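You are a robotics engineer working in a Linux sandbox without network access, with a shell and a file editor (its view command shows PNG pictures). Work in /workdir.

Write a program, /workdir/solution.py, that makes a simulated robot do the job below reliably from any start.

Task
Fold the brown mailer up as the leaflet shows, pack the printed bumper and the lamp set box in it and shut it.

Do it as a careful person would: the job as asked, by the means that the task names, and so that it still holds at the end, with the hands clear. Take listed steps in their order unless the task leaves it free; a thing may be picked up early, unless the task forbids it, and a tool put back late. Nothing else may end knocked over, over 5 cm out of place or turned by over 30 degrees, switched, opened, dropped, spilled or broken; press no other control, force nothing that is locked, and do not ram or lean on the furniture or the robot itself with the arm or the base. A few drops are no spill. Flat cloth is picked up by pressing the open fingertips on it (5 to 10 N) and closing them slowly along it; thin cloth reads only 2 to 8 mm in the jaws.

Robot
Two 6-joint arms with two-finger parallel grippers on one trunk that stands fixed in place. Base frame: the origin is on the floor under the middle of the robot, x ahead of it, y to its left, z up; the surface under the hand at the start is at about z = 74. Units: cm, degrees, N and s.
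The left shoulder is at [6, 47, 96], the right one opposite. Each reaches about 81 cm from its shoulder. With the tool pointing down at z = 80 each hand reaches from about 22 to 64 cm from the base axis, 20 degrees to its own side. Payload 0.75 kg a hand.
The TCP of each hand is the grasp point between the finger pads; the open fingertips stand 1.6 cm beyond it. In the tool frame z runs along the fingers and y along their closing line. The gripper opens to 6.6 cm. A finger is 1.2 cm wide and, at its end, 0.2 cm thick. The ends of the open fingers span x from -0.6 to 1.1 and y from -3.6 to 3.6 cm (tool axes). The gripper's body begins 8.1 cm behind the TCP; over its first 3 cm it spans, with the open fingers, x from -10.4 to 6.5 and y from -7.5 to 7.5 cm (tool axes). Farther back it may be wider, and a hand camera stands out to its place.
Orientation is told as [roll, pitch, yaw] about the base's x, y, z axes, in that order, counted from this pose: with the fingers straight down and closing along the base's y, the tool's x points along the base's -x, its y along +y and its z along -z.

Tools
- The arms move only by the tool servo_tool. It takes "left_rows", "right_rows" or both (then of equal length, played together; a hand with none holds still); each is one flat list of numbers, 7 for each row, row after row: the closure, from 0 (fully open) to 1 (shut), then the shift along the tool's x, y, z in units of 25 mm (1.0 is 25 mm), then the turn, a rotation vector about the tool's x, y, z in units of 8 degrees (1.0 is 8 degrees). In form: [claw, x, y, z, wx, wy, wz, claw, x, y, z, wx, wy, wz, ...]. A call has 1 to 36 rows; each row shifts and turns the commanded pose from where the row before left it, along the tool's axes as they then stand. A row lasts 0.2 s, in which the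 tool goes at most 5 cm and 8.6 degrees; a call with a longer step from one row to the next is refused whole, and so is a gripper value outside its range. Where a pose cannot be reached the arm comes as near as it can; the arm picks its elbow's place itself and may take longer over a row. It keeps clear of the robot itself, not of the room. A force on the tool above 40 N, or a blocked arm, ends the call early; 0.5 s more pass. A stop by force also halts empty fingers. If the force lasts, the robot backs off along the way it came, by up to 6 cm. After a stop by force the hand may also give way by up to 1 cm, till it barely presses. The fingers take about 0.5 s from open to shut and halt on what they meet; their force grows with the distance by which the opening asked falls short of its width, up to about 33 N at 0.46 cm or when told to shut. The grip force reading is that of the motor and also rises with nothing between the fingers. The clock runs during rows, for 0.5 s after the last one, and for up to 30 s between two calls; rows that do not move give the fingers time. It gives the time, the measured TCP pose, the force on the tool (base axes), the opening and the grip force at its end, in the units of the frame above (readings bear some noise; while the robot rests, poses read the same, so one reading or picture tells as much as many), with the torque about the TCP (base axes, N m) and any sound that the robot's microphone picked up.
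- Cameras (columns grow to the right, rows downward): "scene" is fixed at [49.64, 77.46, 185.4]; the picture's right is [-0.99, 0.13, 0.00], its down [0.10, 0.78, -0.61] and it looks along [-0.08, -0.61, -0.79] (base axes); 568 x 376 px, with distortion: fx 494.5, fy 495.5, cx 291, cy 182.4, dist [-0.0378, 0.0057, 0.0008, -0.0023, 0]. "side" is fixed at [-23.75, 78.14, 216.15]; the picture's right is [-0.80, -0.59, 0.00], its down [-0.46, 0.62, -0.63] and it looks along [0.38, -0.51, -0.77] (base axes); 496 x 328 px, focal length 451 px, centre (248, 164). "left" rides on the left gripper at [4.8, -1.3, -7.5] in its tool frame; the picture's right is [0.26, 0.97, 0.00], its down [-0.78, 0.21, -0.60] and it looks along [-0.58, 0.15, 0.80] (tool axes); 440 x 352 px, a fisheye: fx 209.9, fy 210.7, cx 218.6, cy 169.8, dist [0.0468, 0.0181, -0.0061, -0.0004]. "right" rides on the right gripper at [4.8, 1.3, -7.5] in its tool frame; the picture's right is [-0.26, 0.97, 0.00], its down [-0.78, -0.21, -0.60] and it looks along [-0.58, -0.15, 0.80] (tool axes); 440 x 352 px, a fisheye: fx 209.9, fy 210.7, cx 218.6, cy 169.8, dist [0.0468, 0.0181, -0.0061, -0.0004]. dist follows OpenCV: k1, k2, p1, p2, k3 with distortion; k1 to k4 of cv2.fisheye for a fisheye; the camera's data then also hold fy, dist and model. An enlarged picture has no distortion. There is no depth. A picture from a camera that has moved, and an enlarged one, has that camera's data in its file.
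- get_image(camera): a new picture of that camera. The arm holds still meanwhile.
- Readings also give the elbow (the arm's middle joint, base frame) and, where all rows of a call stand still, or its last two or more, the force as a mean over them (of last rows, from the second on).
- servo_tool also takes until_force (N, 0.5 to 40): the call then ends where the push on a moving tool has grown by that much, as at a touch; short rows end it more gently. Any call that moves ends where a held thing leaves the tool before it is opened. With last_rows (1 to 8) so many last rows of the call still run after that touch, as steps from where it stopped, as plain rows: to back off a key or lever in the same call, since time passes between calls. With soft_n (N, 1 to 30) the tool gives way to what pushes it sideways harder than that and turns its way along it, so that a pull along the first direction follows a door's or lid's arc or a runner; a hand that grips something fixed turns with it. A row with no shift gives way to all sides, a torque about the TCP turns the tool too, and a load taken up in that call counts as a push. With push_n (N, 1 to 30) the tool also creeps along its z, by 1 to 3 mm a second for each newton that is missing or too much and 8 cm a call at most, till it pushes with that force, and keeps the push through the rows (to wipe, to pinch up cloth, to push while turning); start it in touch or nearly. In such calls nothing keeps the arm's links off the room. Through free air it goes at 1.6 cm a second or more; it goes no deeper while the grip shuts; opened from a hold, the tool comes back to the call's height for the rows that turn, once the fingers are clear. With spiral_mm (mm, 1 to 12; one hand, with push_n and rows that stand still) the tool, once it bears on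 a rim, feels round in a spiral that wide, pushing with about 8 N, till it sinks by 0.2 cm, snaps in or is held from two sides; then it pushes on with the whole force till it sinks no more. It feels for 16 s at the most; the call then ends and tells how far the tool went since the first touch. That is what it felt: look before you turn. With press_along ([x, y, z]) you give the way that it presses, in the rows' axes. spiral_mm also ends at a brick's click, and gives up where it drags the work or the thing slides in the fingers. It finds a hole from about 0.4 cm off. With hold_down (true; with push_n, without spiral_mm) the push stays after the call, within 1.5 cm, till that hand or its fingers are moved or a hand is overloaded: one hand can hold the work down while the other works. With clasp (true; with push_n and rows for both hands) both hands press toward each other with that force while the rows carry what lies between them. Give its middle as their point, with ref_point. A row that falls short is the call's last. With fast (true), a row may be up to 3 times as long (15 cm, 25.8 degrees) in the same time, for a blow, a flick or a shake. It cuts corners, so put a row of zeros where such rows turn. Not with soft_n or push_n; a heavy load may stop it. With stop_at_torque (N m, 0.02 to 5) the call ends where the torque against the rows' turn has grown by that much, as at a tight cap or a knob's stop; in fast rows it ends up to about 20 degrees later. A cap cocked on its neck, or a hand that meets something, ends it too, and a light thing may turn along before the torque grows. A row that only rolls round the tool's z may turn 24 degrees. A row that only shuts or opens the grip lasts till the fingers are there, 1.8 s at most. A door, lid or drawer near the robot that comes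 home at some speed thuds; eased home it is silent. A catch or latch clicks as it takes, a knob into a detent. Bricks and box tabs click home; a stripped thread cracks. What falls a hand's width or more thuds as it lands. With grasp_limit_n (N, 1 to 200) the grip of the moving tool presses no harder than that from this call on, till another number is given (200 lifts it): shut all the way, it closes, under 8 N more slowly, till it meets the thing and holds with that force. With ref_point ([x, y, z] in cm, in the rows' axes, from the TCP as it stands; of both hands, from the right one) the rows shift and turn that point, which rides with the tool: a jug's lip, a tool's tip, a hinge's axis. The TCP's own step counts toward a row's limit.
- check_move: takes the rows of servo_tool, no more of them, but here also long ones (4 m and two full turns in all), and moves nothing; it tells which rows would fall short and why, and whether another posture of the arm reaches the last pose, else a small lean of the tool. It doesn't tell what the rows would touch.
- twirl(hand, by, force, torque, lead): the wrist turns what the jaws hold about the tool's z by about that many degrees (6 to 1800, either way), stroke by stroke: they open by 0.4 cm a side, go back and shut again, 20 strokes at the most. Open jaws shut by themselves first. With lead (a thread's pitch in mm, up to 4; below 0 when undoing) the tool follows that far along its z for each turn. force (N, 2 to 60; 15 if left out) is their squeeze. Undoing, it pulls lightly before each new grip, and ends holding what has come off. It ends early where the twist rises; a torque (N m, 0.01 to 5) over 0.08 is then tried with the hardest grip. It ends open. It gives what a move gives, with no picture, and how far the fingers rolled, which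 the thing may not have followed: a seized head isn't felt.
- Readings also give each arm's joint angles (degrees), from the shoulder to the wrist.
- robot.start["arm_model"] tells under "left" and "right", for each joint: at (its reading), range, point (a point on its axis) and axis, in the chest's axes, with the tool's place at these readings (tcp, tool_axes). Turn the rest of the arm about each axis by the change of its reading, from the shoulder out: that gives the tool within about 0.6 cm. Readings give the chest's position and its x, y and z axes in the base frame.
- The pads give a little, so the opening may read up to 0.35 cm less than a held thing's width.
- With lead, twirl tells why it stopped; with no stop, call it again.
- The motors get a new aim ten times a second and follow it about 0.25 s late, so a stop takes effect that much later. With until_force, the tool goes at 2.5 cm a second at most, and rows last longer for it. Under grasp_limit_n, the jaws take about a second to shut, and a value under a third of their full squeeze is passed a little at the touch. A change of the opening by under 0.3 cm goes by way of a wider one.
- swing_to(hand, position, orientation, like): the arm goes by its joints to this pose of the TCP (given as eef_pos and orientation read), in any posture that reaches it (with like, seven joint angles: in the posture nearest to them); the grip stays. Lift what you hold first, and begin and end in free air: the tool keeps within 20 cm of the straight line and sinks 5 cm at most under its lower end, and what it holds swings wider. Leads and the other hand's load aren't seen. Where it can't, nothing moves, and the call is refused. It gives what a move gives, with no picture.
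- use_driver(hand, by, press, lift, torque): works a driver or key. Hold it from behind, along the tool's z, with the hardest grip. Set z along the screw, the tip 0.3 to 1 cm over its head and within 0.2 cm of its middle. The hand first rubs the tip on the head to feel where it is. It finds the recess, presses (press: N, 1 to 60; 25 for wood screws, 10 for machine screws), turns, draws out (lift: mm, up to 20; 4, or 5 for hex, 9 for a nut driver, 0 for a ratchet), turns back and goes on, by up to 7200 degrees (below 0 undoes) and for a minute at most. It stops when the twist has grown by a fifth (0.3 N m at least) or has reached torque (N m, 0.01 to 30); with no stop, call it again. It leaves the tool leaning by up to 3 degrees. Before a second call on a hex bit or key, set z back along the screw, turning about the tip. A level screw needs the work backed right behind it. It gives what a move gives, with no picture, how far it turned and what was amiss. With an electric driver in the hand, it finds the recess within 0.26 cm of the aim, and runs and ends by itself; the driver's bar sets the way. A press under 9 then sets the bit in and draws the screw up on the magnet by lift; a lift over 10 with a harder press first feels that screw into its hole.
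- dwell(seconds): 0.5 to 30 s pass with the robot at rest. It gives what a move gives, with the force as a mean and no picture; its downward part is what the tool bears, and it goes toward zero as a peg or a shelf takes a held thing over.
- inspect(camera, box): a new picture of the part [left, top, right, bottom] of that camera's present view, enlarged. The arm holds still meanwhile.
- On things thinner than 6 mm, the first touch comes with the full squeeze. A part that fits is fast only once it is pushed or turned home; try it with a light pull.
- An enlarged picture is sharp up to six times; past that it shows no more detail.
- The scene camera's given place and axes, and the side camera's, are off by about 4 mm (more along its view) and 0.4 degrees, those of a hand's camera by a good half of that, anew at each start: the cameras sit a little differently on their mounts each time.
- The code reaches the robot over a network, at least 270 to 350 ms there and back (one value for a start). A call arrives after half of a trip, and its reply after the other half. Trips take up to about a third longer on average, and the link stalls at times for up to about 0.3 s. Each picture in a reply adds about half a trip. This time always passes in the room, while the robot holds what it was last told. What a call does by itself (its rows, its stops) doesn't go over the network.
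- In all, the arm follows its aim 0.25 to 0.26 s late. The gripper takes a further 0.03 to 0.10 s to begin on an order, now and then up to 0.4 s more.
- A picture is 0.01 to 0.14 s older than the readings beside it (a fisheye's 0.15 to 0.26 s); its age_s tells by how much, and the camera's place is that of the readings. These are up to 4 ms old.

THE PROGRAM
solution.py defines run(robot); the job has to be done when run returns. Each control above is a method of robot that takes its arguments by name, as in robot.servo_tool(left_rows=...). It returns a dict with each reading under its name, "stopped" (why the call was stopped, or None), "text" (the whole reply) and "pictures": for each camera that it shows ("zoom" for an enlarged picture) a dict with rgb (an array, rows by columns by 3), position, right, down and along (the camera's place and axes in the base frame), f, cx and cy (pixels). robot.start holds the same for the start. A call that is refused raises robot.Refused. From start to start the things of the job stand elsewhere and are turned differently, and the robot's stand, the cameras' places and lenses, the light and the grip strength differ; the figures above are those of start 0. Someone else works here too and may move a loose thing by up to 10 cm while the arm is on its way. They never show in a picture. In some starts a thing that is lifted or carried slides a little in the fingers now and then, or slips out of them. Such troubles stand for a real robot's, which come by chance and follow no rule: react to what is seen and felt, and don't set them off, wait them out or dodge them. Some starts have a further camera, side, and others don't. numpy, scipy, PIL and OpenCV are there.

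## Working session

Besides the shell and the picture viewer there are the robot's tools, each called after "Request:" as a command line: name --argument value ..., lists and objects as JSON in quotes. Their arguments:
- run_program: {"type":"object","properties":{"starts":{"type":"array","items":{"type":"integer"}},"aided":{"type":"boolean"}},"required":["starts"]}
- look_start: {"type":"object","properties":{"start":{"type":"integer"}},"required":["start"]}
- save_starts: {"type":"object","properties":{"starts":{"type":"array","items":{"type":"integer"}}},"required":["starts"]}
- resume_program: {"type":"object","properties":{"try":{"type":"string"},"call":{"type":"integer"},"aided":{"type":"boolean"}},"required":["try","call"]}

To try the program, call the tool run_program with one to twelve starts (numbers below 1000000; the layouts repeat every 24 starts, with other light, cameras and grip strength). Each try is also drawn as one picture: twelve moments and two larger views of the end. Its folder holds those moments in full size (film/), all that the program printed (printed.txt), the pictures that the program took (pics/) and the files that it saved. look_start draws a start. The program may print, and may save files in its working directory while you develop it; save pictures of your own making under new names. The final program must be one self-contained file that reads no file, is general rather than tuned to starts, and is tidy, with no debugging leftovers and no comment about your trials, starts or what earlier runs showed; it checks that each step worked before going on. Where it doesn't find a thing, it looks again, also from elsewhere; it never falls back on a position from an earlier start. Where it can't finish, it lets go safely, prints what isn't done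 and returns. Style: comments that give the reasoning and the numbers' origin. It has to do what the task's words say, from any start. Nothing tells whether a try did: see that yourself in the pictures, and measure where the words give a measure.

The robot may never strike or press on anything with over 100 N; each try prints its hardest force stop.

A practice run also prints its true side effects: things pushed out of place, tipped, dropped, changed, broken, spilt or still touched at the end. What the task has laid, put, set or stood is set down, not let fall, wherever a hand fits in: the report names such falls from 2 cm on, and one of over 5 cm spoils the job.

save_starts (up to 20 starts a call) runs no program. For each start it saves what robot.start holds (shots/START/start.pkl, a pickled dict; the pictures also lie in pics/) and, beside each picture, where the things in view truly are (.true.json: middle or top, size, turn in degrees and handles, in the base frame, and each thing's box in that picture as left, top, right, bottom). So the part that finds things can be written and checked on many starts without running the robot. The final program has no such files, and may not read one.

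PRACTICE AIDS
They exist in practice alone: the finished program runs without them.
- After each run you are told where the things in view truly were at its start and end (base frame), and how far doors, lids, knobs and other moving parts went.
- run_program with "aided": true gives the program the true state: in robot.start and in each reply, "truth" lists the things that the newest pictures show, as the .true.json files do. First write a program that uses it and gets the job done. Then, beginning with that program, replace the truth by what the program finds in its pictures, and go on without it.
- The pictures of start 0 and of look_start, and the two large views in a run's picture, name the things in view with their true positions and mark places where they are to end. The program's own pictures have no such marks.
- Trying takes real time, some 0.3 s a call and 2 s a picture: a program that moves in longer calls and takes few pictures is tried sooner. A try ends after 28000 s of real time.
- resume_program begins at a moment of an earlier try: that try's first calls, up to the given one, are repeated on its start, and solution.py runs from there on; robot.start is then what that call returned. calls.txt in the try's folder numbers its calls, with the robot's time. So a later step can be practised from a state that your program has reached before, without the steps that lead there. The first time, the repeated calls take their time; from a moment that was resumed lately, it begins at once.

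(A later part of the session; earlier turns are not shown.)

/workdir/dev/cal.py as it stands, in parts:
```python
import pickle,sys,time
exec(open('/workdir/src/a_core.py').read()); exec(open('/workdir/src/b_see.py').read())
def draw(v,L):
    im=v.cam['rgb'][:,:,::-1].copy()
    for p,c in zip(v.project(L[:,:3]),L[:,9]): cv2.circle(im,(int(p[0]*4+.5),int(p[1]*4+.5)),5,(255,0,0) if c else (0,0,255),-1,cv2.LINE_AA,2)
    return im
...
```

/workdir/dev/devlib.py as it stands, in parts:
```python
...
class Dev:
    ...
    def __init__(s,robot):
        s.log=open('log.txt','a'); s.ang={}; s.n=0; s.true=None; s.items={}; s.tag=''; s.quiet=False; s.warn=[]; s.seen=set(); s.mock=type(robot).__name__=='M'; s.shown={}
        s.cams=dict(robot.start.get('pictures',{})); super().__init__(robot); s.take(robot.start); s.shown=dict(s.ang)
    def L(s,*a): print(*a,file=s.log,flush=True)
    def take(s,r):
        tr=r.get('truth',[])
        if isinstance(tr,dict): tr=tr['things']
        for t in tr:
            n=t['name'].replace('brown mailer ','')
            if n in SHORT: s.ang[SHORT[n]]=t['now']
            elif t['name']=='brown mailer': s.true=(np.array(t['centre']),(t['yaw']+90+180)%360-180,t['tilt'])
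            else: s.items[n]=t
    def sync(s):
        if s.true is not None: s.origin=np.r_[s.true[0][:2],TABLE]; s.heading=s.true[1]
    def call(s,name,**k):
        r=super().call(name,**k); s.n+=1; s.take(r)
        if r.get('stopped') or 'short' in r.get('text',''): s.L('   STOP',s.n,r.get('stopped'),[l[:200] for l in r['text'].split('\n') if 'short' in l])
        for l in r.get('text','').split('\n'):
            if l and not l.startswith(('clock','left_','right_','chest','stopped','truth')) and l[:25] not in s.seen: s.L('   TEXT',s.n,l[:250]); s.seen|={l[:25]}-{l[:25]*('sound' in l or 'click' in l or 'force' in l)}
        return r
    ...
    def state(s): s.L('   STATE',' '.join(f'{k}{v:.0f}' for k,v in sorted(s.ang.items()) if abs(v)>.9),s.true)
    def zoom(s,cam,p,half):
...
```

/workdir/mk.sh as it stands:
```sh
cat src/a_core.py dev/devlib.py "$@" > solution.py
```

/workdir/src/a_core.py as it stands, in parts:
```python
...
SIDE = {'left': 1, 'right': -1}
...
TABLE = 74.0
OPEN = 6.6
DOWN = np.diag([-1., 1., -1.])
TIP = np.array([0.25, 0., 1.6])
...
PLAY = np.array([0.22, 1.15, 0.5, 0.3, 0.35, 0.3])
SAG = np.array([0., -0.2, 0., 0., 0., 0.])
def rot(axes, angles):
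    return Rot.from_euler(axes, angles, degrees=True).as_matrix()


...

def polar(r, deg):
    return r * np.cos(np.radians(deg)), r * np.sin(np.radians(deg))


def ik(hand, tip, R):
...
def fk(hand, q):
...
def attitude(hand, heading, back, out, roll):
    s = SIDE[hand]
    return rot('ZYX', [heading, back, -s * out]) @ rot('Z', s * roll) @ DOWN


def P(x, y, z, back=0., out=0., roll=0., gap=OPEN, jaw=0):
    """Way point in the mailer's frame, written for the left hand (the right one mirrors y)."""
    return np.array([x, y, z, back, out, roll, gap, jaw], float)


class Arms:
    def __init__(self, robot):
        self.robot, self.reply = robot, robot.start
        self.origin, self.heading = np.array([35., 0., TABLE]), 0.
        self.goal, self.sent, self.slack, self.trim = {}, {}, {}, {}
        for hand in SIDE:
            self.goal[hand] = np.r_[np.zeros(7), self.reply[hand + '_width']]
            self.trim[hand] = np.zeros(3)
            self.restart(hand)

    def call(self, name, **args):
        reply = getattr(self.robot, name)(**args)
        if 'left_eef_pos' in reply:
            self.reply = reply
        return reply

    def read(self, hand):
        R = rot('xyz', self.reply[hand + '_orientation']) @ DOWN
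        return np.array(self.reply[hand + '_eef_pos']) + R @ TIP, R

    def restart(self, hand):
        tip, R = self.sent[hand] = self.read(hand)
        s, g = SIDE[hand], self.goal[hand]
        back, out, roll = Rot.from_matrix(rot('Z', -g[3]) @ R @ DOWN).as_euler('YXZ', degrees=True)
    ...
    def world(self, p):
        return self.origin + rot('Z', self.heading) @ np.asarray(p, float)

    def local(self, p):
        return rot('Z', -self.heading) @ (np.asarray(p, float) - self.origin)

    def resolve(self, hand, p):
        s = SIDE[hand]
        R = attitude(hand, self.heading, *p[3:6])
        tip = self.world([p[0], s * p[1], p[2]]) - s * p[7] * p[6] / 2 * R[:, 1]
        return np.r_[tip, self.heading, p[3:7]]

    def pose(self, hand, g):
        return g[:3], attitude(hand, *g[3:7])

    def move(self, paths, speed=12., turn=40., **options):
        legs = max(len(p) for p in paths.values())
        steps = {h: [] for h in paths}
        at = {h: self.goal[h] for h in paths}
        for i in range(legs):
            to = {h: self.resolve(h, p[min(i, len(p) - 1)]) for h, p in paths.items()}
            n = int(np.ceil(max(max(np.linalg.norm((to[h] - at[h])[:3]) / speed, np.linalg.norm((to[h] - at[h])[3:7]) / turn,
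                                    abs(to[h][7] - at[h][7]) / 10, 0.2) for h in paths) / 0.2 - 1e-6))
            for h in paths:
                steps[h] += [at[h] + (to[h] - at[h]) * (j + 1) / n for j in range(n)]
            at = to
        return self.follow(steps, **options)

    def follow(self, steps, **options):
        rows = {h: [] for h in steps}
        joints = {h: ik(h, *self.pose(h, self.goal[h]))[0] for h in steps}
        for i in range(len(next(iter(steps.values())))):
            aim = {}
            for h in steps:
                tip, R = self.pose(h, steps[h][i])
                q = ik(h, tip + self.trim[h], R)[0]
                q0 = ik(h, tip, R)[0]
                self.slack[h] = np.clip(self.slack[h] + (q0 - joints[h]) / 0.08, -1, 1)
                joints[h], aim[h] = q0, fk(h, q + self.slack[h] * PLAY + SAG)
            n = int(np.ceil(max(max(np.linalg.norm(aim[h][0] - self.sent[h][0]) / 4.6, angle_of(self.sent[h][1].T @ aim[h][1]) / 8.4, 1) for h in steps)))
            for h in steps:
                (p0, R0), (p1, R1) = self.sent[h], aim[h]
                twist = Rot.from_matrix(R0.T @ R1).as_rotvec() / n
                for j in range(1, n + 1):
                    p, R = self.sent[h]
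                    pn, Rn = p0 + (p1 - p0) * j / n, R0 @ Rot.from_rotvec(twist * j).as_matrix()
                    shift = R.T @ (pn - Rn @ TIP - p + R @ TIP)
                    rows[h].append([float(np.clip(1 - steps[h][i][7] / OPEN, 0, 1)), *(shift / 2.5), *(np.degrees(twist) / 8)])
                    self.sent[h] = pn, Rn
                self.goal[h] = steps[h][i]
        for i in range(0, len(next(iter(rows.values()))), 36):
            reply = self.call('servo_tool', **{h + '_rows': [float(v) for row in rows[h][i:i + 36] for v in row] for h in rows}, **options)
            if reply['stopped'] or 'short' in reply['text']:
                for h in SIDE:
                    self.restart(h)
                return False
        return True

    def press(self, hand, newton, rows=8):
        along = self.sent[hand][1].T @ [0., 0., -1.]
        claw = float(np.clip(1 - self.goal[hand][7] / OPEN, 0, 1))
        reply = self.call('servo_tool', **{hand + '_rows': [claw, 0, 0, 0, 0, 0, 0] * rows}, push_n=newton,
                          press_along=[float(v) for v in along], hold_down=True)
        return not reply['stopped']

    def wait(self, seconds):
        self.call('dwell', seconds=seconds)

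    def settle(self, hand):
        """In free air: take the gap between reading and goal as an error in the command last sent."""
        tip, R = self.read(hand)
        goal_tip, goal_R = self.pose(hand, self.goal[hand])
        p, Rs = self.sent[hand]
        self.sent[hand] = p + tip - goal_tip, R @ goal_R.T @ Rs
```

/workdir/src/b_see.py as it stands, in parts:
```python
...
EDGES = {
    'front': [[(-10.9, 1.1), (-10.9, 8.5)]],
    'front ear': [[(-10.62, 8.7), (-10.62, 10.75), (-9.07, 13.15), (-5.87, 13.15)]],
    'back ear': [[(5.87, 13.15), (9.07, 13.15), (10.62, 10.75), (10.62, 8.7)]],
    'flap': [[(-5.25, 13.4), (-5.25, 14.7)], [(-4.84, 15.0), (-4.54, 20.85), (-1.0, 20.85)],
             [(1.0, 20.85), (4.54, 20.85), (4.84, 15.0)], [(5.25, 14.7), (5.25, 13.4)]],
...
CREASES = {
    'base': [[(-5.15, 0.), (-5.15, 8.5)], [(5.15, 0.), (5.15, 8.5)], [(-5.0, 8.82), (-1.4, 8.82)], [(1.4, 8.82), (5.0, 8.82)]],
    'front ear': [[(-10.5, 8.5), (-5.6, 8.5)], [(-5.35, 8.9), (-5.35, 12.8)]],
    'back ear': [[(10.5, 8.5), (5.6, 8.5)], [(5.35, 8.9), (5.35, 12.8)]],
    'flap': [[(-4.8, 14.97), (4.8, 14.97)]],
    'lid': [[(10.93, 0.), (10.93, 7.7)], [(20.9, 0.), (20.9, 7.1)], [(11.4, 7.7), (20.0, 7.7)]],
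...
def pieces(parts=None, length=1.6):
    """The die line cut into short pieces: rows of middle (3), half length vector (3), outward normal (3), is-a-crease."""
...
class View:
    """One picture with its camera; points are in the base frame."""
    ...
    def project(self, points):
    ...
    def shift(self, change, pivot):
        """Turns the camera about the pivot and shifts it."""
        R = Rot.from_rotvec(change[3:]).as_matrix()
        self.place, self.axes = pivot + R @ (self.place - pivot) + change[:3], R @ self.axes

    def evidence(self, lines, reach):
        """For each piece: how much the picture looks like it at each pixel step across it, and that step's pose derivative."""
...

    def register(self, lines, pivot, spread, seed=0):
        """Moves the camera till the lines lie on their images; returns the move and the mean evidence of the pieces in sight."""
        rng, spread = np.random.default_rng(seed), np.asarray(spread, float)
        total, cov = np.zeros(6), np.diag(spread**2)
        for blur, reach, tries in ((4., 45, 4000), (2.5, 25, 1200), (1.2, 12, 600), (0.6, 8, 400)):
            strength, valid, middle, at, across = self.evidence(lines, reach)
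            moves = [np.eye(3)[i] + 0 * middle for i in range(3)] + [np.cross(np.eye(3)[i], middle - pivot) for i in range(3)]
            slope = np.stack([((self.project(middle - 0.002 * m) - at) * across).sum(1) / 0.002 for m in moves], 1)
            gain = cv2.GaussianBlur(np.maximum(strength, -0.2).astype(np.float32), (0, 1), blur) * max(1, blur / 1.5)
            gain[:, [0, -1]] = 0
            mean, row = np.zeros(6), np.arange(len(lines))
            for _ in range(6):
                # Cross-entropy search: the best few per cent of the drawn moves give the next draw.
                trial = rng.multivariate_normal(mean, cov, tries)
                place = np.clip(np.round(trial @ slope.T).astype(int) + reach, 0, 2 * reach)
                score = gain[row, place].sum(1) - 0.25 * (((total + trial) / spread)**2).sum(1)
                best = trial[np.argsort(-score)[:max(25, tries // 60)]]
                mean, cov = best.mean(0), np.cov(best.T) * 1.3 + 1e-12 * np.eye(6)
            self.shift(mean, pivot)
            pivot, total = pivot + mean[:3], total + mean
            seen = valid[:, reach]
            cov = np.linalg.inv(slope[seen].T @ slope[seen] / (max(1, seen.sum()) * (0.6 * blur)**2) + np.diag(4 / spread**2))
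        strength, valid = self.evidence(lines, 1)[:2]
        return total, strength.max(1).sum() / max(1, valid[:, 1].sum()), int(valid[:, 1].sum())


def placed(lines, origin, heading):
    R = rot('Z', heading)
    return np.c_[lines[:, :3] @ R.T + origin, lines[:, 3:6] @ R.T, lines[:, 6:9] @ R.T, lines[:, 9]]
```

```bash
cd /workdir && python3 - <<'E'
s=open('src/a_core.py').read()
s=s.replace('''        self.goal, self.sent, self.slack, self.trim = {}, {}, {}, {}
        for hand in SIDE:
            self.goal[hand] = np.r_[np.zeros(7), self.reply[hand + '_width']]
            self.trim[hand] = np.zeros(3)
''','''        self.goal, self.sent, self.slack, self.error = {}, {}, {}, {}
        for hand in SIDE:
            self.goal[hand] = np.r_[np.zeros(7), self.reply[hand + '_width']]
            self.error[hand] = np.zeros(15)
''')
s=s.replace('''    def read(self, hand):
        R = rot('xyz', self.reply[hand + '_orientation']) @ DOWN
        return np.array(self.reply[hand + '_eef_pos']) + R @ TIP, R

    def restart(self, hand):
        tip, R = self.sent[hand] = self.read(hand)
''','''    def raw(self, hand):
        R = rot('xyz', self.reply[hand + '_orientation']) @ DOWN
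        return np.array(self.reply[hand + '_eef_pos']) + R @ TIP, R

    def read(self, hand):
        (tip, R), error = self.raw(hand), self.error[hand]
        q = ik(hand, tip, R)[0]
        (p0, R0), (p1, R1) = fk(hand, q), fk(hand, q + error[:6])
        return tip + p1 - p0 + error[6:9], R1 @ R0.T @ R

    def restart(self, hand):
        self.sent[hand], (tip, R) = self.raw(hand), self.read(hand)
''')
s=s.replace('''                q = ik(h, tip + self.trim[h], R)[0]
                q0 = ik(h, tip, R)[0]
                self.slack[h] = np.clip(self.slack[h] + (q0 - joints[h]) / 0.08, -1, 1)
                joints[h], aim[h] = q0, fk(h, q + self.slack[h] * PLAY + SAG)
''','''                q = ik(h, tip - self.error[h][6:9], R)[0]
                self.slack[h] = np.clip(self.slack[h] + (q - joints[h]) / 0.08, -1, 1)
                joints[h], aim[h] = q, fk(h, q - self.error[h][:6] + self.slack[h] * PLAY + SAG)
''')
s=s.replace('''        joints = {h: ik(h, *self.pose(h, self.goal[h]))[0] for h in steps}
''','''        joints = {h: ik(h, self.goal[h][:3] - self.error[h][6:9], self.pose(h, self.goal[h])[1])[0] for h in steps}
''')
s=s.replace('''def polar(r, deg):''','''def wrap(deg):
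    return (deg + 180) % 360 - 180


def polar(r, deg):''')
open('src/a_core.py','w').write(s)

s=open('src/b_see.py').read()
a=s.index('    def register('); b=s.index('def placed(')
s=s[:a]+'''    def register(self, lines, pivot, doubt):
        """Moves the camera till the lines lie on their images.

        Returns the move (shift, turn about the pivot), its information matrix, and the mean evidence and count of the pieces in sight.
        """
        rng, prior = np.random.default_rng(0), np.linalg.inv(doubt)
        total, cov = np.zeros(6), doubt
        for blur, reach, tries in ((4., 45, 4000), (2.5, 25, 1200), (1.2, 12, 600), (0.6, 8, 400)):
            strength, valid, middle, at, across = self.evidence(lines, reach)
            moves = [np.eye(3)[i] + 0 * middle for i in range(3)] + [np.cross(np.eye(3)[i], middle - pivot) for i in range(3)]
            slope = np.stack([((self.project(middle - 0.002 * m) - at) * across).sum(1) / 0.002 for m in moves], 1)
            gain = cv2.GaussianBlur(np.maximum(strength, -0.2).astype(np.float32), (0, 1), blur) * max(1, blur / 1.5)
            gain[:, [0, -1]] = 0
            mean, row = np.zeros(6), np.arange(len(lines))
            for _ in range(6):
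                # Cross-entropy search: the best few per cent of the drawn moves give the next draw.
                trial = rng.multivariate_normal(mean, cov, tries)
                place = np.clip(np.round(trial @ slope.T).astype(int) + reach, 0, 2 * reach)
                score = gain[row, place].sum(1) - 0.25 * ((total + trial) @ prior * (total + trial)).sum(1)
                best = trial[np.argsort(-score)[:max(25, tries // 60)]]
                mean, cov = best.mean(0), np.cov(best.T) * 1.3 + 1e-12 * np.eye(6)
            self.shift(mean, pivot)
            pivot, total = pivot + mean[:3], total + mean
            seen = valid[:, reach]
            cov = np.linalg.inv(slope[seen].T @ slope[seen] / (max(1, seen.sum()) * (0.6 * blur)**2) + 4 * prior)
        strength, valid = self.evidence(lines, 1)[:2]
        found = slope[strength.max(1) > 0.5]
        return total, found.T @ found / 1.5**2, strength.max(1).sum() / max(1, valid[:, 1].sum()), int(valid[:, 1].sum())


'''+s[b:]+'''

ARM_DOUBT = np.r_[1, 1, 1, 3, 1.5, 1.5, [0.6] * 3, [0.2] * 3, [0.005] * 3]
SCATTER = np.diag(np.r_[[0.12] * 3, [0.006] * 3]**2)


class Eyes(Arms):
    """Learns the arms' errors and the mailer's pose together (a Kalman filter) from hand camera pictures of the die line."""

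    def __init__(self, robot):
        super().__init__(robot)
        self.doubt = np.diag(np.r_[ARM_DOUBT, ARM_DOUBT, 1, 1, 2]**2)
        self.lying = {(part, s) for part in (*EDGES, *CREASES) for s in (1, -1)}
        self.standing = []

    def unsure(self, cm, deg):
        self.doubt[30:, 30:] += np.diag([cm, cm, deg])**2

    def view(self, hand, picture=None):
        view = View(picture or self.call('get_image', camera=hand)['pictures'][hand])
        (raw_tip, raw_R), (tip, R), mount = self.raw(hand), self.read(hand), self.error[hand][9:]
        turn = R @ Rot.from_rotvec(mount[3:]).as_matrix() @ raw_R.T
        view.place, view.axes = tip + turn @ (view.place - raw_tip) + R @ mount[:3], turn @ view.axes
        return view

    def in_sight(self, view):
        lines = pieces(self.lying)
        ray = self.local(view.place) - lines[:, :3]
        for low, high in self.standing:
            ends = np.sort([(low - lines[:, :3]) / ray, (high - lines[:, :3]) / ray], 0)
            free = np.maximum(ends[0].max(1), 0) > np.minimum(ends[1].min(1), 1)
            lines, ray = lines[free], ray[free]
        return placed(lines, self.origin, self.heading)

    def look(self, hand, picture=None):
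        view, (tip, R) = self.view(hand, picture), self.read(hand)
        q, first = ik(hand, tip, R)[0], 15 * (hand == 'right')
        p0, R0 = fk(hand, q)
        H = np.zeros((6, 33))
        for i in range(6):
            p1, R1 = fk(hand, q + 0.1 * np.eye(6)[i])
            H[:, first + i] = 10 * np.r_[p1 - p0, Rot.from_matrix(R1 @ R0.T).as_rotvec()]
        H[:3, first + 6:first + 9], H[:3, first + 9:first + 12], H[3:, first + 12:first + 15] = np.eye(3), R, R
        H[:2, 30:32], H[:, 32] = -np.eye(2), -np.radians(np.r_[np.cross([0, 0, 1], tip - self.origin), 0, 0, 1])
        expected = H @ self.doubt @ H.T + SCATTER
        move, information, quality, count = view.register(self.in_sight(view), tip, 2 * expected)
        self.seen = move, quality, count, view
        if quality < 0.4 or count < 12:
            return False
        gain = self.doubt @ H.T @ np.linalg.inv(expected + np.linalg.inv(information + 1e-3 * np.linalg.inv(expected)))
        change, self.doubt = gain @ move, self.doubt - gain @ H @ self.doubt
        self.error = {'left': self.error['left'] + change[:15], 'right': self.error['right'] + change[15:30]}
        self.origin, self.heading = self.origin + np.r_[change[30:32], 0], self.heading + change[32]
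        return True
'''
open('src/b_see.py','w').write(s)
E
cat dev/cal.py | head -40; ls runs/051_start6 | head -20
```

```text
import pickle,sys,time
exec(open('/workdir/src/a_core.py').read()); exec(open('/workdir/src/b_see.py').read())
def draw(v,L):
    im=v.cam['rgb'][:,:,::-1].copy()
    for p,c in zip(v.project(L[:,:3]),L[:,9]): cv2.circle(im,(int(p[0]*4+.5),int(p[1]*4+.5)),5,(255,0,0) if c else (0,0,255),-1,cv2.LINE_AA,2)
    return im
if __name__=='__main__':
    out={}; ims=[]
    for s in (6,31,22):
        D=pickle.load(open(f'/workdir/runs/051_start{s}/calib.pkl','rb'))
        for h,i,p,r in D:
            tr=r['truth']; t=[t for t in tr if t['name']=='brown mailer'][0]
            o=np.r_[t['centre'][:2],TABLE]; a=t['yaw']+90
            L=placed(pieces(),o,a); v=View(r['pictures'][h]); t0=time.time()
            sg=SIDE[h]; Rt=attitude(h,a,*p[3:6]); pv=v.place-Rt@np.array([4.8,-1.3*sg,-7.5])+Rt@TIP
            x,q,n=v.register(L,pv,[.8,.8,.6,.05,.05,.05])
            out[s,h,i]=(x,q,n,pv,Rt,p,o,a)
            print(s,h[0],i,np.round(p[:6]).astype(int).tolist(),x[:3].round(2),np.degrees(x[3:]).round(1),round(q,2),n) if len(sys.argv)<2 or int(sys.argv[1])==s else 0
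            if len(sys.argv)>1 and s==int(sys.argv[1]) and h=='left': ims.append(draw(v,L))
    print(time.time()-t0); pickle.dump(out,open('/tmp/fit.pkl','wb'))
    if ims: cv2.imwrite('/tmp/a.png',np.vstack([np.hstack([m[:250,20:420] for m in ims[i:i+4]]) for i in range(0,20,4)]))
calib.pkl
calls.txt
film
film.png
log.txt
pics
printed.txt
solution.py
```

```bash
cd /workdir && sed -i 's/tip, 2 \* expected)/tip, 4 * expected)/' src/b_see.py && cat > /tmp/t1.py <<'E'
import pickle,time
exec(open('/workdir/src/a_core.py').read()); exec(open('/workdir/src/b_see.py').read())
np.set_printoptions(precision=2,suppress=True,linewidth=200)
class R: pass
for s in (6,31,22):
    D=pickle.load(open(f'/workdir/runs/051_start{s}/calib.pkl','rb'))
    r=R(); r.start=pickle.load(open(f'/workdir/shots/{s}/start.pkl','rb')); b=Eyes(r)
    if s==6: print([k for k in D[0][3] if k!='pictures'][:30])
    t=[t for t in D[0][3]['truth'] if t['name']=='brown mailer'][0]; b.origin=np.r_[t['centre'][:2],TABLE]+[.7,-.7,0]; b.heading=t['yaw']+90+2
    order=[0,9,11,18,19,14,16,3]; order+=[i for i in range(20) if i not in order]; M=[]
    for i in order:
        for h,j,p,rep in D:
            if j!=i: continue
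            pic=rep['pictures'][h]; C=r.start['pictures'][h]; b.reply=r.start; t0,R0=b.raw(h)
            A0=np.c_[C['right'],C['down'],C['along']]; Rr=Rot.from_matrix(np.c_[pic['right'],pic['down'],pic['along']]@A0.T@R0).as_matrix()
            tcp=pic['position']-Rr@R0.T@(np.array(C['position'])-t0)-Rr@TIP
            b.reply=dict(r.start); b.reply[h+'_eef_pos']=tcp; b.reply[h+'_orientation']=Rot.from_matrix(Rr@DOWN).as_euler('xyz',degrees=True)
            ok=b.look(h,pic); m,q,n,_=b.seen; M.append(np.r_[m[:3],np.degrees(m[3:]),q,n])
    M=np.array(M); print(s,'first',M[:4]); print(' later rms',np.sqrt((M[16:]**2).mean(0)),'max',abs(M[16:]).max(0),'minq',M[:,6].min())
    print(' box err',b.origin[:2]-t['centre'][:2],b.heading-t['yaw']-90); print(b.error['left'],b.error['right'])
E
python3 /tmp/t1.py
```

```text
['stopped', 'text', 'taken', 'truth']
6 first [[  0.02  -0.32  -0.17   1.25  -0.86   1.17   0.65 107.  ]
 [  0.59   0.3   -0.57  -0.68  -3.13   1.18   0.67 111.  ]
 [  0.09  -0.03   0.27   0.49   0.55   0.75   0.6  136.  ]
 [ -0.09  -0.35   0.23  -0.18   0.43  -0.3    0.64 141.  ]]
 later rms [ 0.11  0.14  0.13  0.32  0.43  0.23  0.64 84.93] max [  0.26   0.39   0.27   0.77   0.97   0.47   0.75 142.  ] minq 0.5036719185965401
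 box err [ 0.11 -0.1 ] 0.5826613035283827
[ 0.13 -0.4   0.46 -1.71  0.77  1.07  0.22 -0.4  -0.12  0.25  0.04 -0.29  0.   -0.   -0.  ] [ 0.68 -0.22  0.42 -2.47 -1.16  0.79 -0.01  0.19 -0.13  0.13  0.17 -0.05 -0.   -0.    0.  ]
31 first [[  0.12  -0.88   0.11  -2.74   0.74   4.15   0.7  115.  ]
 [  0.58  -0.56  -0.19   2.07   1.44   0.31   0.76 112.  ]
 [ -0.27  -0.17   0.17  -0.85   0.32   0.44   0.7  140.  ]
 [ -0.26  -0.34   0.25   0.53   0.92   0.12   0.7  140.  ]]
 later rms [ 0.12  0.13  0.12  0.38  0.28  0.29  0.71 88.54] max [  0.28   0.37   0.21   0.98   0.94   0.65   0.8  139.  ] minq 0.6096667908785636
 box err [-0.23 -0.11] -0.40447223245412545
[-0.64 -0.89  0.09  3.45  0.33 -0.42  0.01  0.29 -0.52 -0.12 -0.05 -0.12 -0.   -0.    0.  ] [-0.96 -0.66  0.34  3.54  1.27 -1.66  0.32 -0.5  -0.32 -0.05  0.4   0.08  0.   -0.   -0.  ]
22 first [[  0.41  -0.93  -0.64   2.25  -3.03   1.4    0.71  98.  ]
 [  0.58   1.37  -0.76  -1.52  -4.14   3.24   0.63 122.  ]
 [ -0.27  -0.21   0.22  -0.27   0.43   0.38   0.71 138.  ]
 [ -0.31   0.08   0.09   0.07  -0.2   -0.21   0.64 144.  ]]
 later rms [ 0.1   0.13  0.12  0.28  0.36  0.24  0.7  83.67] max [  0.28   0.3    0.29   0.68   1.05   0.44   0.85 145.  ] minq 0.5239676198651714
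 box err [ 0.48 -0.06] 0.5467978942745617
[ 0.64 -0.22  0.66 -3.57 -0.87  2.15  0.16 -0.57 -0.05 -0.19 -0.09  0.04 -0.   -0.01 -0.  ] [ 1.2  -0.03 -0.49 -3.7  -0.91 -0.99 -0.08  0.33 -0.51 -0.15  0.18  0.2   0.   -0.   -0.  ]
```

```bash
cd /workdir && python3 - <<'E'
s=open('src/a_core.py').read()
s=s.replace('''    def resolve(self, hand, p):
        s = SIDE[hand]
        R = attitude(hand, self.heading, *p[3:6])
        tip = self.world([p[0], s * p[1], p[2]]) - s * p[7] * p[6] / 2 * R[:, 1]
        return np.r_[tip, self.heading, p[3:7]]
''','''    def resolve(self, hand, p, frame=None):
        s, (origin, heading) = SIDE[hand], frame or (self.origin, self.heading)
        R = attitude(hand, heading, *p[3:6])
        tip = origin + rot('Z', heading) @ [p[0], s * p[1], p[2]] - s * p[7] * p[6] / 2 * R[:, 1]
        return np.r_[tip, heading, p[3:7]]
''')
s=s.replace("def move(self, paths, speed=12., turn=40., **options):","def move(self, paths, speed=12., turn=40., frame=None, **options):")
s=s.replace("self.resolve(h, p[min(i, len(p) - 1)]) for","self.resolve(h, p[min(i, len(p) - 1)], frame) for")
s=s.replace('''    def follow(self, steps''','''    def go(self, hand, path, *pace, **options):
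        return self.move({hand: path}, *pace, **options)

    def both(self, path, *pace, **options):
        return self.move({hand: path for hand in SIDE}, *pace, **options)

    def lag(self, hand):
        return rot('Z', -self.heading) @ (self.read(hand)[0] - self.goal[hand][:3]) * [1, SIDE[hand], 1]

    def width(self, hand):
        return self.reply[hand + '_width']

    def follow(self, steps''')
open('src/a_core.py','w').write(s)
E
cat > src/c_fold.py <<'E'


class Unfinished(Exception):
    pass


def framed(tip, R, gap, jaw, near):
    back, out, roll = Rot.from_matrix(R @ DOWN).as_euler('YXZ', degrees=True)
    return P(*tip, back, -out, wrap(roll - near) + near, gap, jaw)


def on_ear(end, wall, ear, spin, gap=0., jaw=0, away=0., dy=0.):
    c, s = polar(1, wall)
    up, inward, Y = np.array([end * c, 0, s]), np.array([-end * s, 0, c]), np.array([0, 1., 0])
    c, s = polar(1, ear)
    along, normal = c * Y + s * inward, c * inward - s * Y
    c, s = polar(1, spin)
    z = -(c * along + s * up)
    tip = np.array([5.15 * end, 8.5 + dy, 0.15]) + 2.3 * up + 2.1 * along - away * z
    return framed(tip, np.c_[np.cross(-normal, z), -normal, z], gap, jaw, -60 * end)


FRONT, BACK = -1, 1
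NAME = {FRONT: 'front', BACK: 'back'}
SWING = {FRONT: (48, [0, 50, 90, 110, 140], [85, 85, 0, -25, -40]),
         BACK: (35, [0, 30, 60, 90, 110, 140, 162], [80, 72, 38, -5, -45, -60, -76])}
SURVEY = [P(0, 14, 12, 0, 10, 0), P(0, 11, 10, -20, 0, 0), P(0, 11, 10, 20, 0, 0), P(-5, 8, 5, 0, 25, 90), P(0, 14, 8, 0, 20, -90),
          P(3, 9, 5, -5, 65, -90), P(5, 11, 4, 7, 55, -99), P(-1, 11, 7, 0, 8, -180)]


class Folder(Eyes):
    def refresh(self, *hands, cm=0.6, deg=2.):
        self.unsure(cm, deg)
        return any([self.look(hand) for hand in hands])

    def on_card(self, point):
        x, y = self.local(point)[:2]
        if self.standing and x < 0:
            return False
        return -9.5 < x < 19.5 and abs(y) < 6.8 or abs(x) < 3.8 and abs(y) < 19.5 or abs(x) < 9.3 and abs(y) < 11.3

    def drag(self, x, y):
        F = lambda z: P(0, 10, z, 0, 8, 0, 0)
        for _ in range(8):
            pivot = self.world([4, 0, 0])
            shift, turn = [x + 4, y, TABLE] - pivot, float(np.clip(wrap(-self.heading), -50, 50))
            if np.linalg.norm(shift) < 1.2 and abs(turn) < 3:
                self.heading = wrap(self.heading)
                return
            if np.linalg.norm(shift) > 4 and abs(turn) > 40:
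                turn = 0.
            carried = lambda p: pivot + shift + rot('Z', turn) @ (p - pivot)
            span = rot('Z', -turn / 2) @ [0, 10, 0]
            spots = [pivot + [i, j, 0] for i in range(-10, 11) for j in range(-10, 11)]
            spot = min((p for p in spots if self.on_card(p + span) and self.on_card(p - span)),
                       key=lambda p: sum(((q - [38, 0, TABLE])**2).sum() for q in (p, carried(p))))
            self.both([F(9), F(1.5), F(1), F(0.4), F(-0.2)], 20, frame=(spot, -turn / 2), tag='dpress')
            grip = lambda: ((self.read('left')[0] + self.read('right')[0]) / 2 * [1, 1, 0],
                            np.degrees(np.arctan2(*((self.read('left')[0] - self.read('right')[0])[:2] * [-1, 1]))))
            (start, start_angle), aim, aim_angle = grip(), carried(spot), turn / 2
            for _ in range(2):
                self.both([F(-0.2)], 6, 18, frame=(aim, aim_angle), tag='dragged')
                at, angle = grip()
                short, short_angle = carried(start + [0, 0, TABLE]) - at - [0, 0, TABLE], start_angle + turn - angle
                aim, aim_angle = aim + np.clip(short, -1.5, 1.5), aim_angle + np.clip(short_angle, -8, 8)
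            self.origin, self.heading = at + rot('Z', angle - start_angle) @ (self.origin - start), self.heading + angle - start_angle
            self.both([F(0.6), F(10)], 10, frame=(at + [0, 0, TABLE], angle))
            self.refresh(*SIDE, cm=1, deg=3)
        raise Unfinished('the mailer could not be slid into place')

    def survey(self):
        for pose in SURVEY:
            self.both([pose], 20, 80)
            self.refresh(*SIDE, cm=0, deg=0)
        self.both([P(0, 16, 12, 0, 10, 0)], 20, 80)

    def hold(self, hand, x, y, out):
        F = lambda z: P(x, y, z, 0, out, 0, 0)
        self.go(hand, [F(7), F(1.5), F(1), F(0.6), F(0.3)], 20)
        self.press(hand, 17)
        self.held = F

    def unhold(self, hand, z):
        self.go(hand, [self.held(z)])
        self.settle(hand)

    def lift_edge(self, hand, x, edge, length, roll, push):
        floor = 0.
        F = lambda y, z, dx=0: P(x + dx, y, floor + z, 0, 8, roll, OPEN, 1 if roll == 0 else -1)
        lead = [F(edge + 1, 5), F(edge + 1.1, 1.2), F(edge + 1.15, 0.6), F(edge + 1.2, 0.2)]
        for aim in np.arange(-0.3, -1.6, -0.35):
            self.go(hand, lead + [F(edge + 1.25, aim)], 20, tag='touch')
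            lead = []
            if self.lag(hand)[2] > 0.25:
                break
        floor = aim + self.lag(hand)[2]
        lead, last, behind = [F(edge + 1.2, 0)], np.inf, 0.
        for aim in np.arange(edge - 0.7, edge - 2.8, -0.4):
            if not self.go(hand, lead + [F(aim, 0.3 * max(0, behind - 0.2), -0.35)], 3, tag='seek'):
                return None
            lead, behind = [], self.lag(hand)[1]
            felt = aim + behind
            if last - felt < 0.17 and behind > 0.6 or behind > 1.4:
                break
            last = felt
        else:
            return None
        A = lambda f, r=length, d=push, dx=-0.35: F(felt - length + polar(r, f)[0] - d, 0.3 + polar(r, f)[1], dx)
        self.go(hand, [A(f) for f in np.linspace(0, 48, 7)], 5, tag='lift')
        self.go(hand, [A(48, length, 0, 0), A(40, length + 1, 0, 0), A(20, length + 1.2, 0, 0), F(felt + 1, 0.4), F(felt + 0.3, 0.3)], 10, tag='off')
        self.go(hand, [F(felt - 0.7, 0.35), A(15, length - 0.3, 0.7, 0), A(30, length - 1, 0.7, 0), A(42, length - 1.5, 0.5, 0)], 5, tag='under')
        return felt + 0.1 - edge

    def wall(self, end):
        hand, holder, x = 'left', 'right', 7.5 * end
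        spin, walls, ears = SWING[end]
        F = lambda y, z, gap: P(x, y, z, 0, 8, 0, gap, 1)
        self.move({hand: [P(x, 14, 10, 0, 8, 0)], holder: [P(4 * end, 8, 10, 0, 18, 0, 0)]}, 20)
        for attempt in range(3):
            self.hold(holder, 4 * end, 5, 18)
            self.refresh(hand)
            dy = self.lift_edge(hand, x, 13.15, 4.65, 0, 1.2 + 0.15 * attempt) or 0.
            shut, ajar = on_ear(end, 0, 82, 15, dy=dy), on_ear(end, 0, 82, 15, 3, 1, dy=dy + 0.4)
            self.go(hand, [F(9.7 + dy, 2.2, 4.5), ajar, shut, shut], 6, tag='pinch')
            if self.width(hand) > 0.08:
                break
            self.go(hand, [ajar, ajar, F(11, 7, 4)], 10)
            self.unhold(holder, 7)
        else:
            raise Unfinished(f'the {NAME[end]} wall is not up')
        self.lying -= {(NAME[end] + ' ear', 1)}
        self.unhold(holder, 7)
        self.hold(holder, 0, 17.5, 20)
        self.refresh(hand)
        A = lambda f, *grip: on_ear(end, f, np.interp(f, [0, 30], [82, np.interp(30, walls, ears)]), *grip, dy=dy)
        self.go(hand, [A(f, 15) for f in (10, 20, 30, 40, 50, 62, 62, 62)], 6, tag='first')
        self.go(hand, [A(f, 15) for f in (50, 40, 30)] + [A(30, 15, 1.2, 1)] * 2, 6, tag='loose')
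        self.go(hand, [A(30, (15 + spin) / 2, 1.2, 1), A(30, spin, 1.2, 1), A(30, spin), A(30, spin)], 6, tag='again')
        G = lambda f, **grip: on_ear(end, f, np.interp(f, walls, ears), spin, dy=dy, **grip)
        self.go(hand, [G(f) for f in np.linspace(35, 90, 12)], 6, tag='over')
        self.go(hand, [G(f) for f in np.linspace(95, 140, 10)], 6, tag='over')
        self.go(hand, [G(f) for f in np.linspace(140, walls[-1], 5)], 6, tag='over')
        self.wait(6)
        self.go(hand, [G(f) for f in np.linspace(walls[-1], 88, 14)[1:]], 6, tag='back')
        self.go(hand, [G(88, gap=2.5), G(88, gap=2.5), G(88, gap=2.5, away=7)], 10, tag='free')
        self.settle(hand)
        self.unhold(holder, 9)
        self.lying -= {(part, s) for part in (NAME[end] + ' ear', 'front' if end == FRONT else 'lid') for s in (1, -1)}
        self.standing.append(([4.6 * end, -13.5, -1], [6.8 * end, 13.5, 6.2]))
        if end == BACK:
            self.standing.append(([5, -13, 5], [10, 13, 21]))
        self.go(hand, [P(0, 18, 12, 0, 10, 0, 0)], 20)
        self.refresh(*SIDE, cm=1, deg=3)

    def grab(self, hand):
        F = lambda z, gap, x=-5.2: P(x, 4.5, z, 0, 25, 90, gap)
        self.go(hand, [P(-5, 20, 13, 0, 10, self.goal[hand][6], 4), P(-6, 18, 13, 0, 10, 90, 4), F(9, 4.5, -5.5)], 20, 80)
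        self.go(hand, [F(3.2, 4.5, -5.5), F(3.2, 0), F(3.2, 0)], 10, tag='grab')
        self.origin, self.heading = np.array([40.5, 0, TABLE]), 0.
        self.go(hand, [F(3.3, 0)], 6, 15, tag='carry')
        self.press(hand, 15)
        self.unsure(0.6, 2)

    def ungrab(self, hand):
        F = lambda z, gap, x=-5.2: P(x, 4.5, z, 0, 25, 90, gap)
        self.go(hand, [F(3.3, 0), F(3.3, 0)])
        self.restart(hand)
        self.go(hand, [F(3.3, 4, -5.5), F(3.3, 4, -5.5), F(10, 4, -5.5), P(-6, 18, 13, 0, 10, 90, 4)], 15, tag='ungrab')
        self.settle(hand)

    def ear(self, hand, end):
        def B(f, rho=None):
            y, n = polar(rho or np.interp(f, [90, 180], [3.2, 2.3]), f)
            return P(end * (5.28 - n), 8.5 + y, 3.6, -5 * end, 65, -90, np.clip(n + np.interp(f, [60, 90, 110], [2.8, 1.5, 0.15]), 0, OPEN), -end)
        near = B(-50, 4.5)
        far = np.r_[near[0], 17, 6, near[3:]]
        if abs(self.goal[hand][6] + 90) > 20:
            self.go(hand, [P(-3, 20, 13, 0, 10, self.goal[hand][6], 0), P(-3, 20, 13, 0, 10, -90, 0)], 20, 80)
        self.go(hand, [far], 20, 80)
        self.settle(hand)
        self.refresh(hand, cm=0.3, deg=1)
        self.go(hand, [far, near], 10)
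        self.go(hand, [B(f) for f in range(-30, 151, 20)], 5, tag='sweep')
        self.go(hand, [P(end * 4.98, 6.2, 3.6, -5 * end, 65, -90, 0)] * 3, 4, tag='clamp')
        self.wait(3)
        self.go(hand, [B(150), B(130), B(110), B(95), P(end * 2.2, 11, 4.6, -5 * end, 65, -90, 5, -end),
                       P(end * 2.2, 16, 7, -5 * end, 65, -90, 3, -end)], 8, tag='free')
        self.standing.append(([0.4 * end, 7.2 * SIDE[hand], -1], [5 * end, 9 * SIDE[hand], 5.8]))

    def flap(self, hand):
        F = lambda y, z, gap=OPEN, jaw=-1, out=8: P(-2.8, y, z, 0, out, -180, gap, jaw)
        self.go(hand, [P(0, 20, 13, 0, 20, -90, 3)], 15, 60)
        self.refresh(hand, cm=0.3, deg=1)
        self.go(hand, [P(-2.8, 20, 14, 0, 8, -180)], 20, 80)
        for attempt in range(2):
            dy = self.lift_edge(hand, -2.8, 20.85, 5.85, -180, 1.2 + 0.15 * attempt) or 0.
            self.go(hand, [F(dy + 16.6, 3.2, 4.5), F(dy + 16.1, 3.3, 3), F(dy + 15.6, 3.4, 0, 0), F(dy + 15.6, 3.4, 0, 0)], 5, tag='pinch')
            if self.width(hand) > 0.08:
                break
            self.go(hand, [F(dy + 16.3, 3.4, 3), F(dy + 16.3, 3.4, 3), F(dy + 18, 9, 4)], 10)
        else:
            raise Unfinished(f'the {hand} side wall is not up')

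        def A(outer, inner, gap=0., jaw=0):
            y, z = np.add(polar(6.25, outer), polar(3.25, inner))
            return F(dy + 8.82 + y, z + 0.15, gap, jaw, 90 - inner)
        self.go(hand, [A(f, 82 + f / 5) for f in range(10, 91, 10)], 6, tag='raise')
        self.lying -= {('flap', SIDE[hand])}
        self.go(hand, [A(90, 100, 4, -1), F(dy + 10.4, 9.2, 4, 0, 0), F(dy + 10.4, 13.5, 4, 0, 0), F(19, 13, OPEN, 1, 10)], 12, tag='open')
        self.settle(hand)
        I = lambda y, z, gap, out=16: P(-1.3, y, z, 0, out, -180, gap, 1)
        self.go(hand, [I(19, 7, 3.4), I(14, 7, 3.4), I(10, 7.7, 3.4), I(8.6, 7.7, 3.4)], 10, tag='upright')
        for p in ((7.7, 7.2, 3.4), (7.45, 6.4, 3.2), (7.4, 5.6, 2.8), (7.4, 4.9, 2.2), (7.35, 4.2, 1.7), (7.3, 3.4, 1.6, 12), (7.2, 2.6, 1.6, 8), (7.2, 1.6, 1.6, 4)):
            self.go(hand, [I(*p), I(*p)], 4, tag='wipe')
        C = lambda z, gap, y=8.55, out=0: P(-1.3, y, z, 0, out, -180, gap)
        self.go(hand, [C(1.6, 0)] * 3, 4, tag='clamp')
        self.go(hand, [C(2.1, 3), C(2.1, 3), C(9, 3), C(14, 3, 20, 8)], 10, tag='free')
E
cat > dev/bot.py <<'E'
class Bot(Dev,Folder):
    def lag(s,h):
        return np.array([0,1.5,.3]) if s.mock else super().lag(h)
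    def width(s,h): return .2 if s.mock else super().width(h)
    def lift_edge(s,*a):
        r=super().lift_edge(*a); s.L('   edge dy',r and round(r,2)); return 0 if s.mock else r
    def look(s,h,picture=None):
        if s.mock:
            s.robot.r['truth'][0].update(centre=[*s.origin[:2],74.1],yaw=s.heading-90); s.take(s.robot.r); return True
        ok=super().look(h,picture); m,q,n,v=s.seen; f=lambda v,n=1:','.join(f'{x:.{n}f}' for x in v)
        s.L(f"{s.n} look {h[0]} {'ok' if ok else 'BAD'} q{q:.2f} n{n} m{f(m[:3])} r{f(np.degrees(m[3:]))}"+(f" |box {f(s.local(s.true[0])[:2])} {wrap(s.true[1]-s.heading):.1f}" if s.true else ''))
        im=v.cam['rgb'][:,:,::-1].copy(); Ln=s.lines
        for p,c in zip(v.project(Ln[:,:3]),Ln[:,9]): cv2.circle(im,(int(p[0]*4+.5),int(p[1]*4+.5)),5,(255,0,0) if c else (0,0,255),-1,cv2.LINE_AA,2)
        cv2.imwrite(f'l{s.n:03d}.jpg',im); return ok
    def in_sight(s,v): s.lines=super().in_sight(v); return s.lines
    def save(s,name):
        import pickle; s.L('MARK',name,s.n); pickle.dump({k:getattr(s,k) for k in('origin','heading','error','doubt','lying','standing','goal','sent','slack','ang')},open(name+'.pkl','wb'))
E
sed -i 's/s.seen=set()/s.told=set()/; s/not in s.seen: /not in s.told: /; s/s.seen|=/s.told|=/' dev/devlib.py
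cat > dev/r1.py <<'E'
def run(robot):
    b=Bot(robot); b.sync(); b.origin=b.origin+[.5,-.5,0]
    b.both([P(0,14,12,0,10,0)],20); b.refresh(*SIDE,cm=1,deg=2)
    b.drag(36,1); b.survey(); b.wall(FRONT); b.state(); b.drag(36,1); b.wall(BACK); b.state(); b.save('walls')
    if not b.mock and min(b.ang['F'],b.ang['B'])<65: return
    b.grab('right'); b.ear('left',FRONT); b.ear('left',BACK); b.state()
    b.go('left',[P(-3,20,13,0,10,-90,0)],15,60); b.ungrab('right')
    b.grab('left'); b.ear('right',FRONT); b.ear('right',BACK); b.state(); b.save('ears')
    b.flap('right'); b.state(); b.zoom('scene',(0,0,5),14); b.save('flap1')
    b.ungrab('left'); b.grab('right'); b.flap('left'); b.state(); b.zoom('scene',(0,0,5),14); b.save('flap2')
E
echo 'cat src/a_core.py src/b_see.py src/c_fold.py dev/devlib.py dev/bot.py "$@" > solution.py' > mk.sh
sh mk.sh dev/r1.py && CX=38 CY=1 python3 dev/mock.py
```

```text
107 open   HH 1.9 cam/rail@0/11
136 open   HH 1.9 rail/cam@0/11
```

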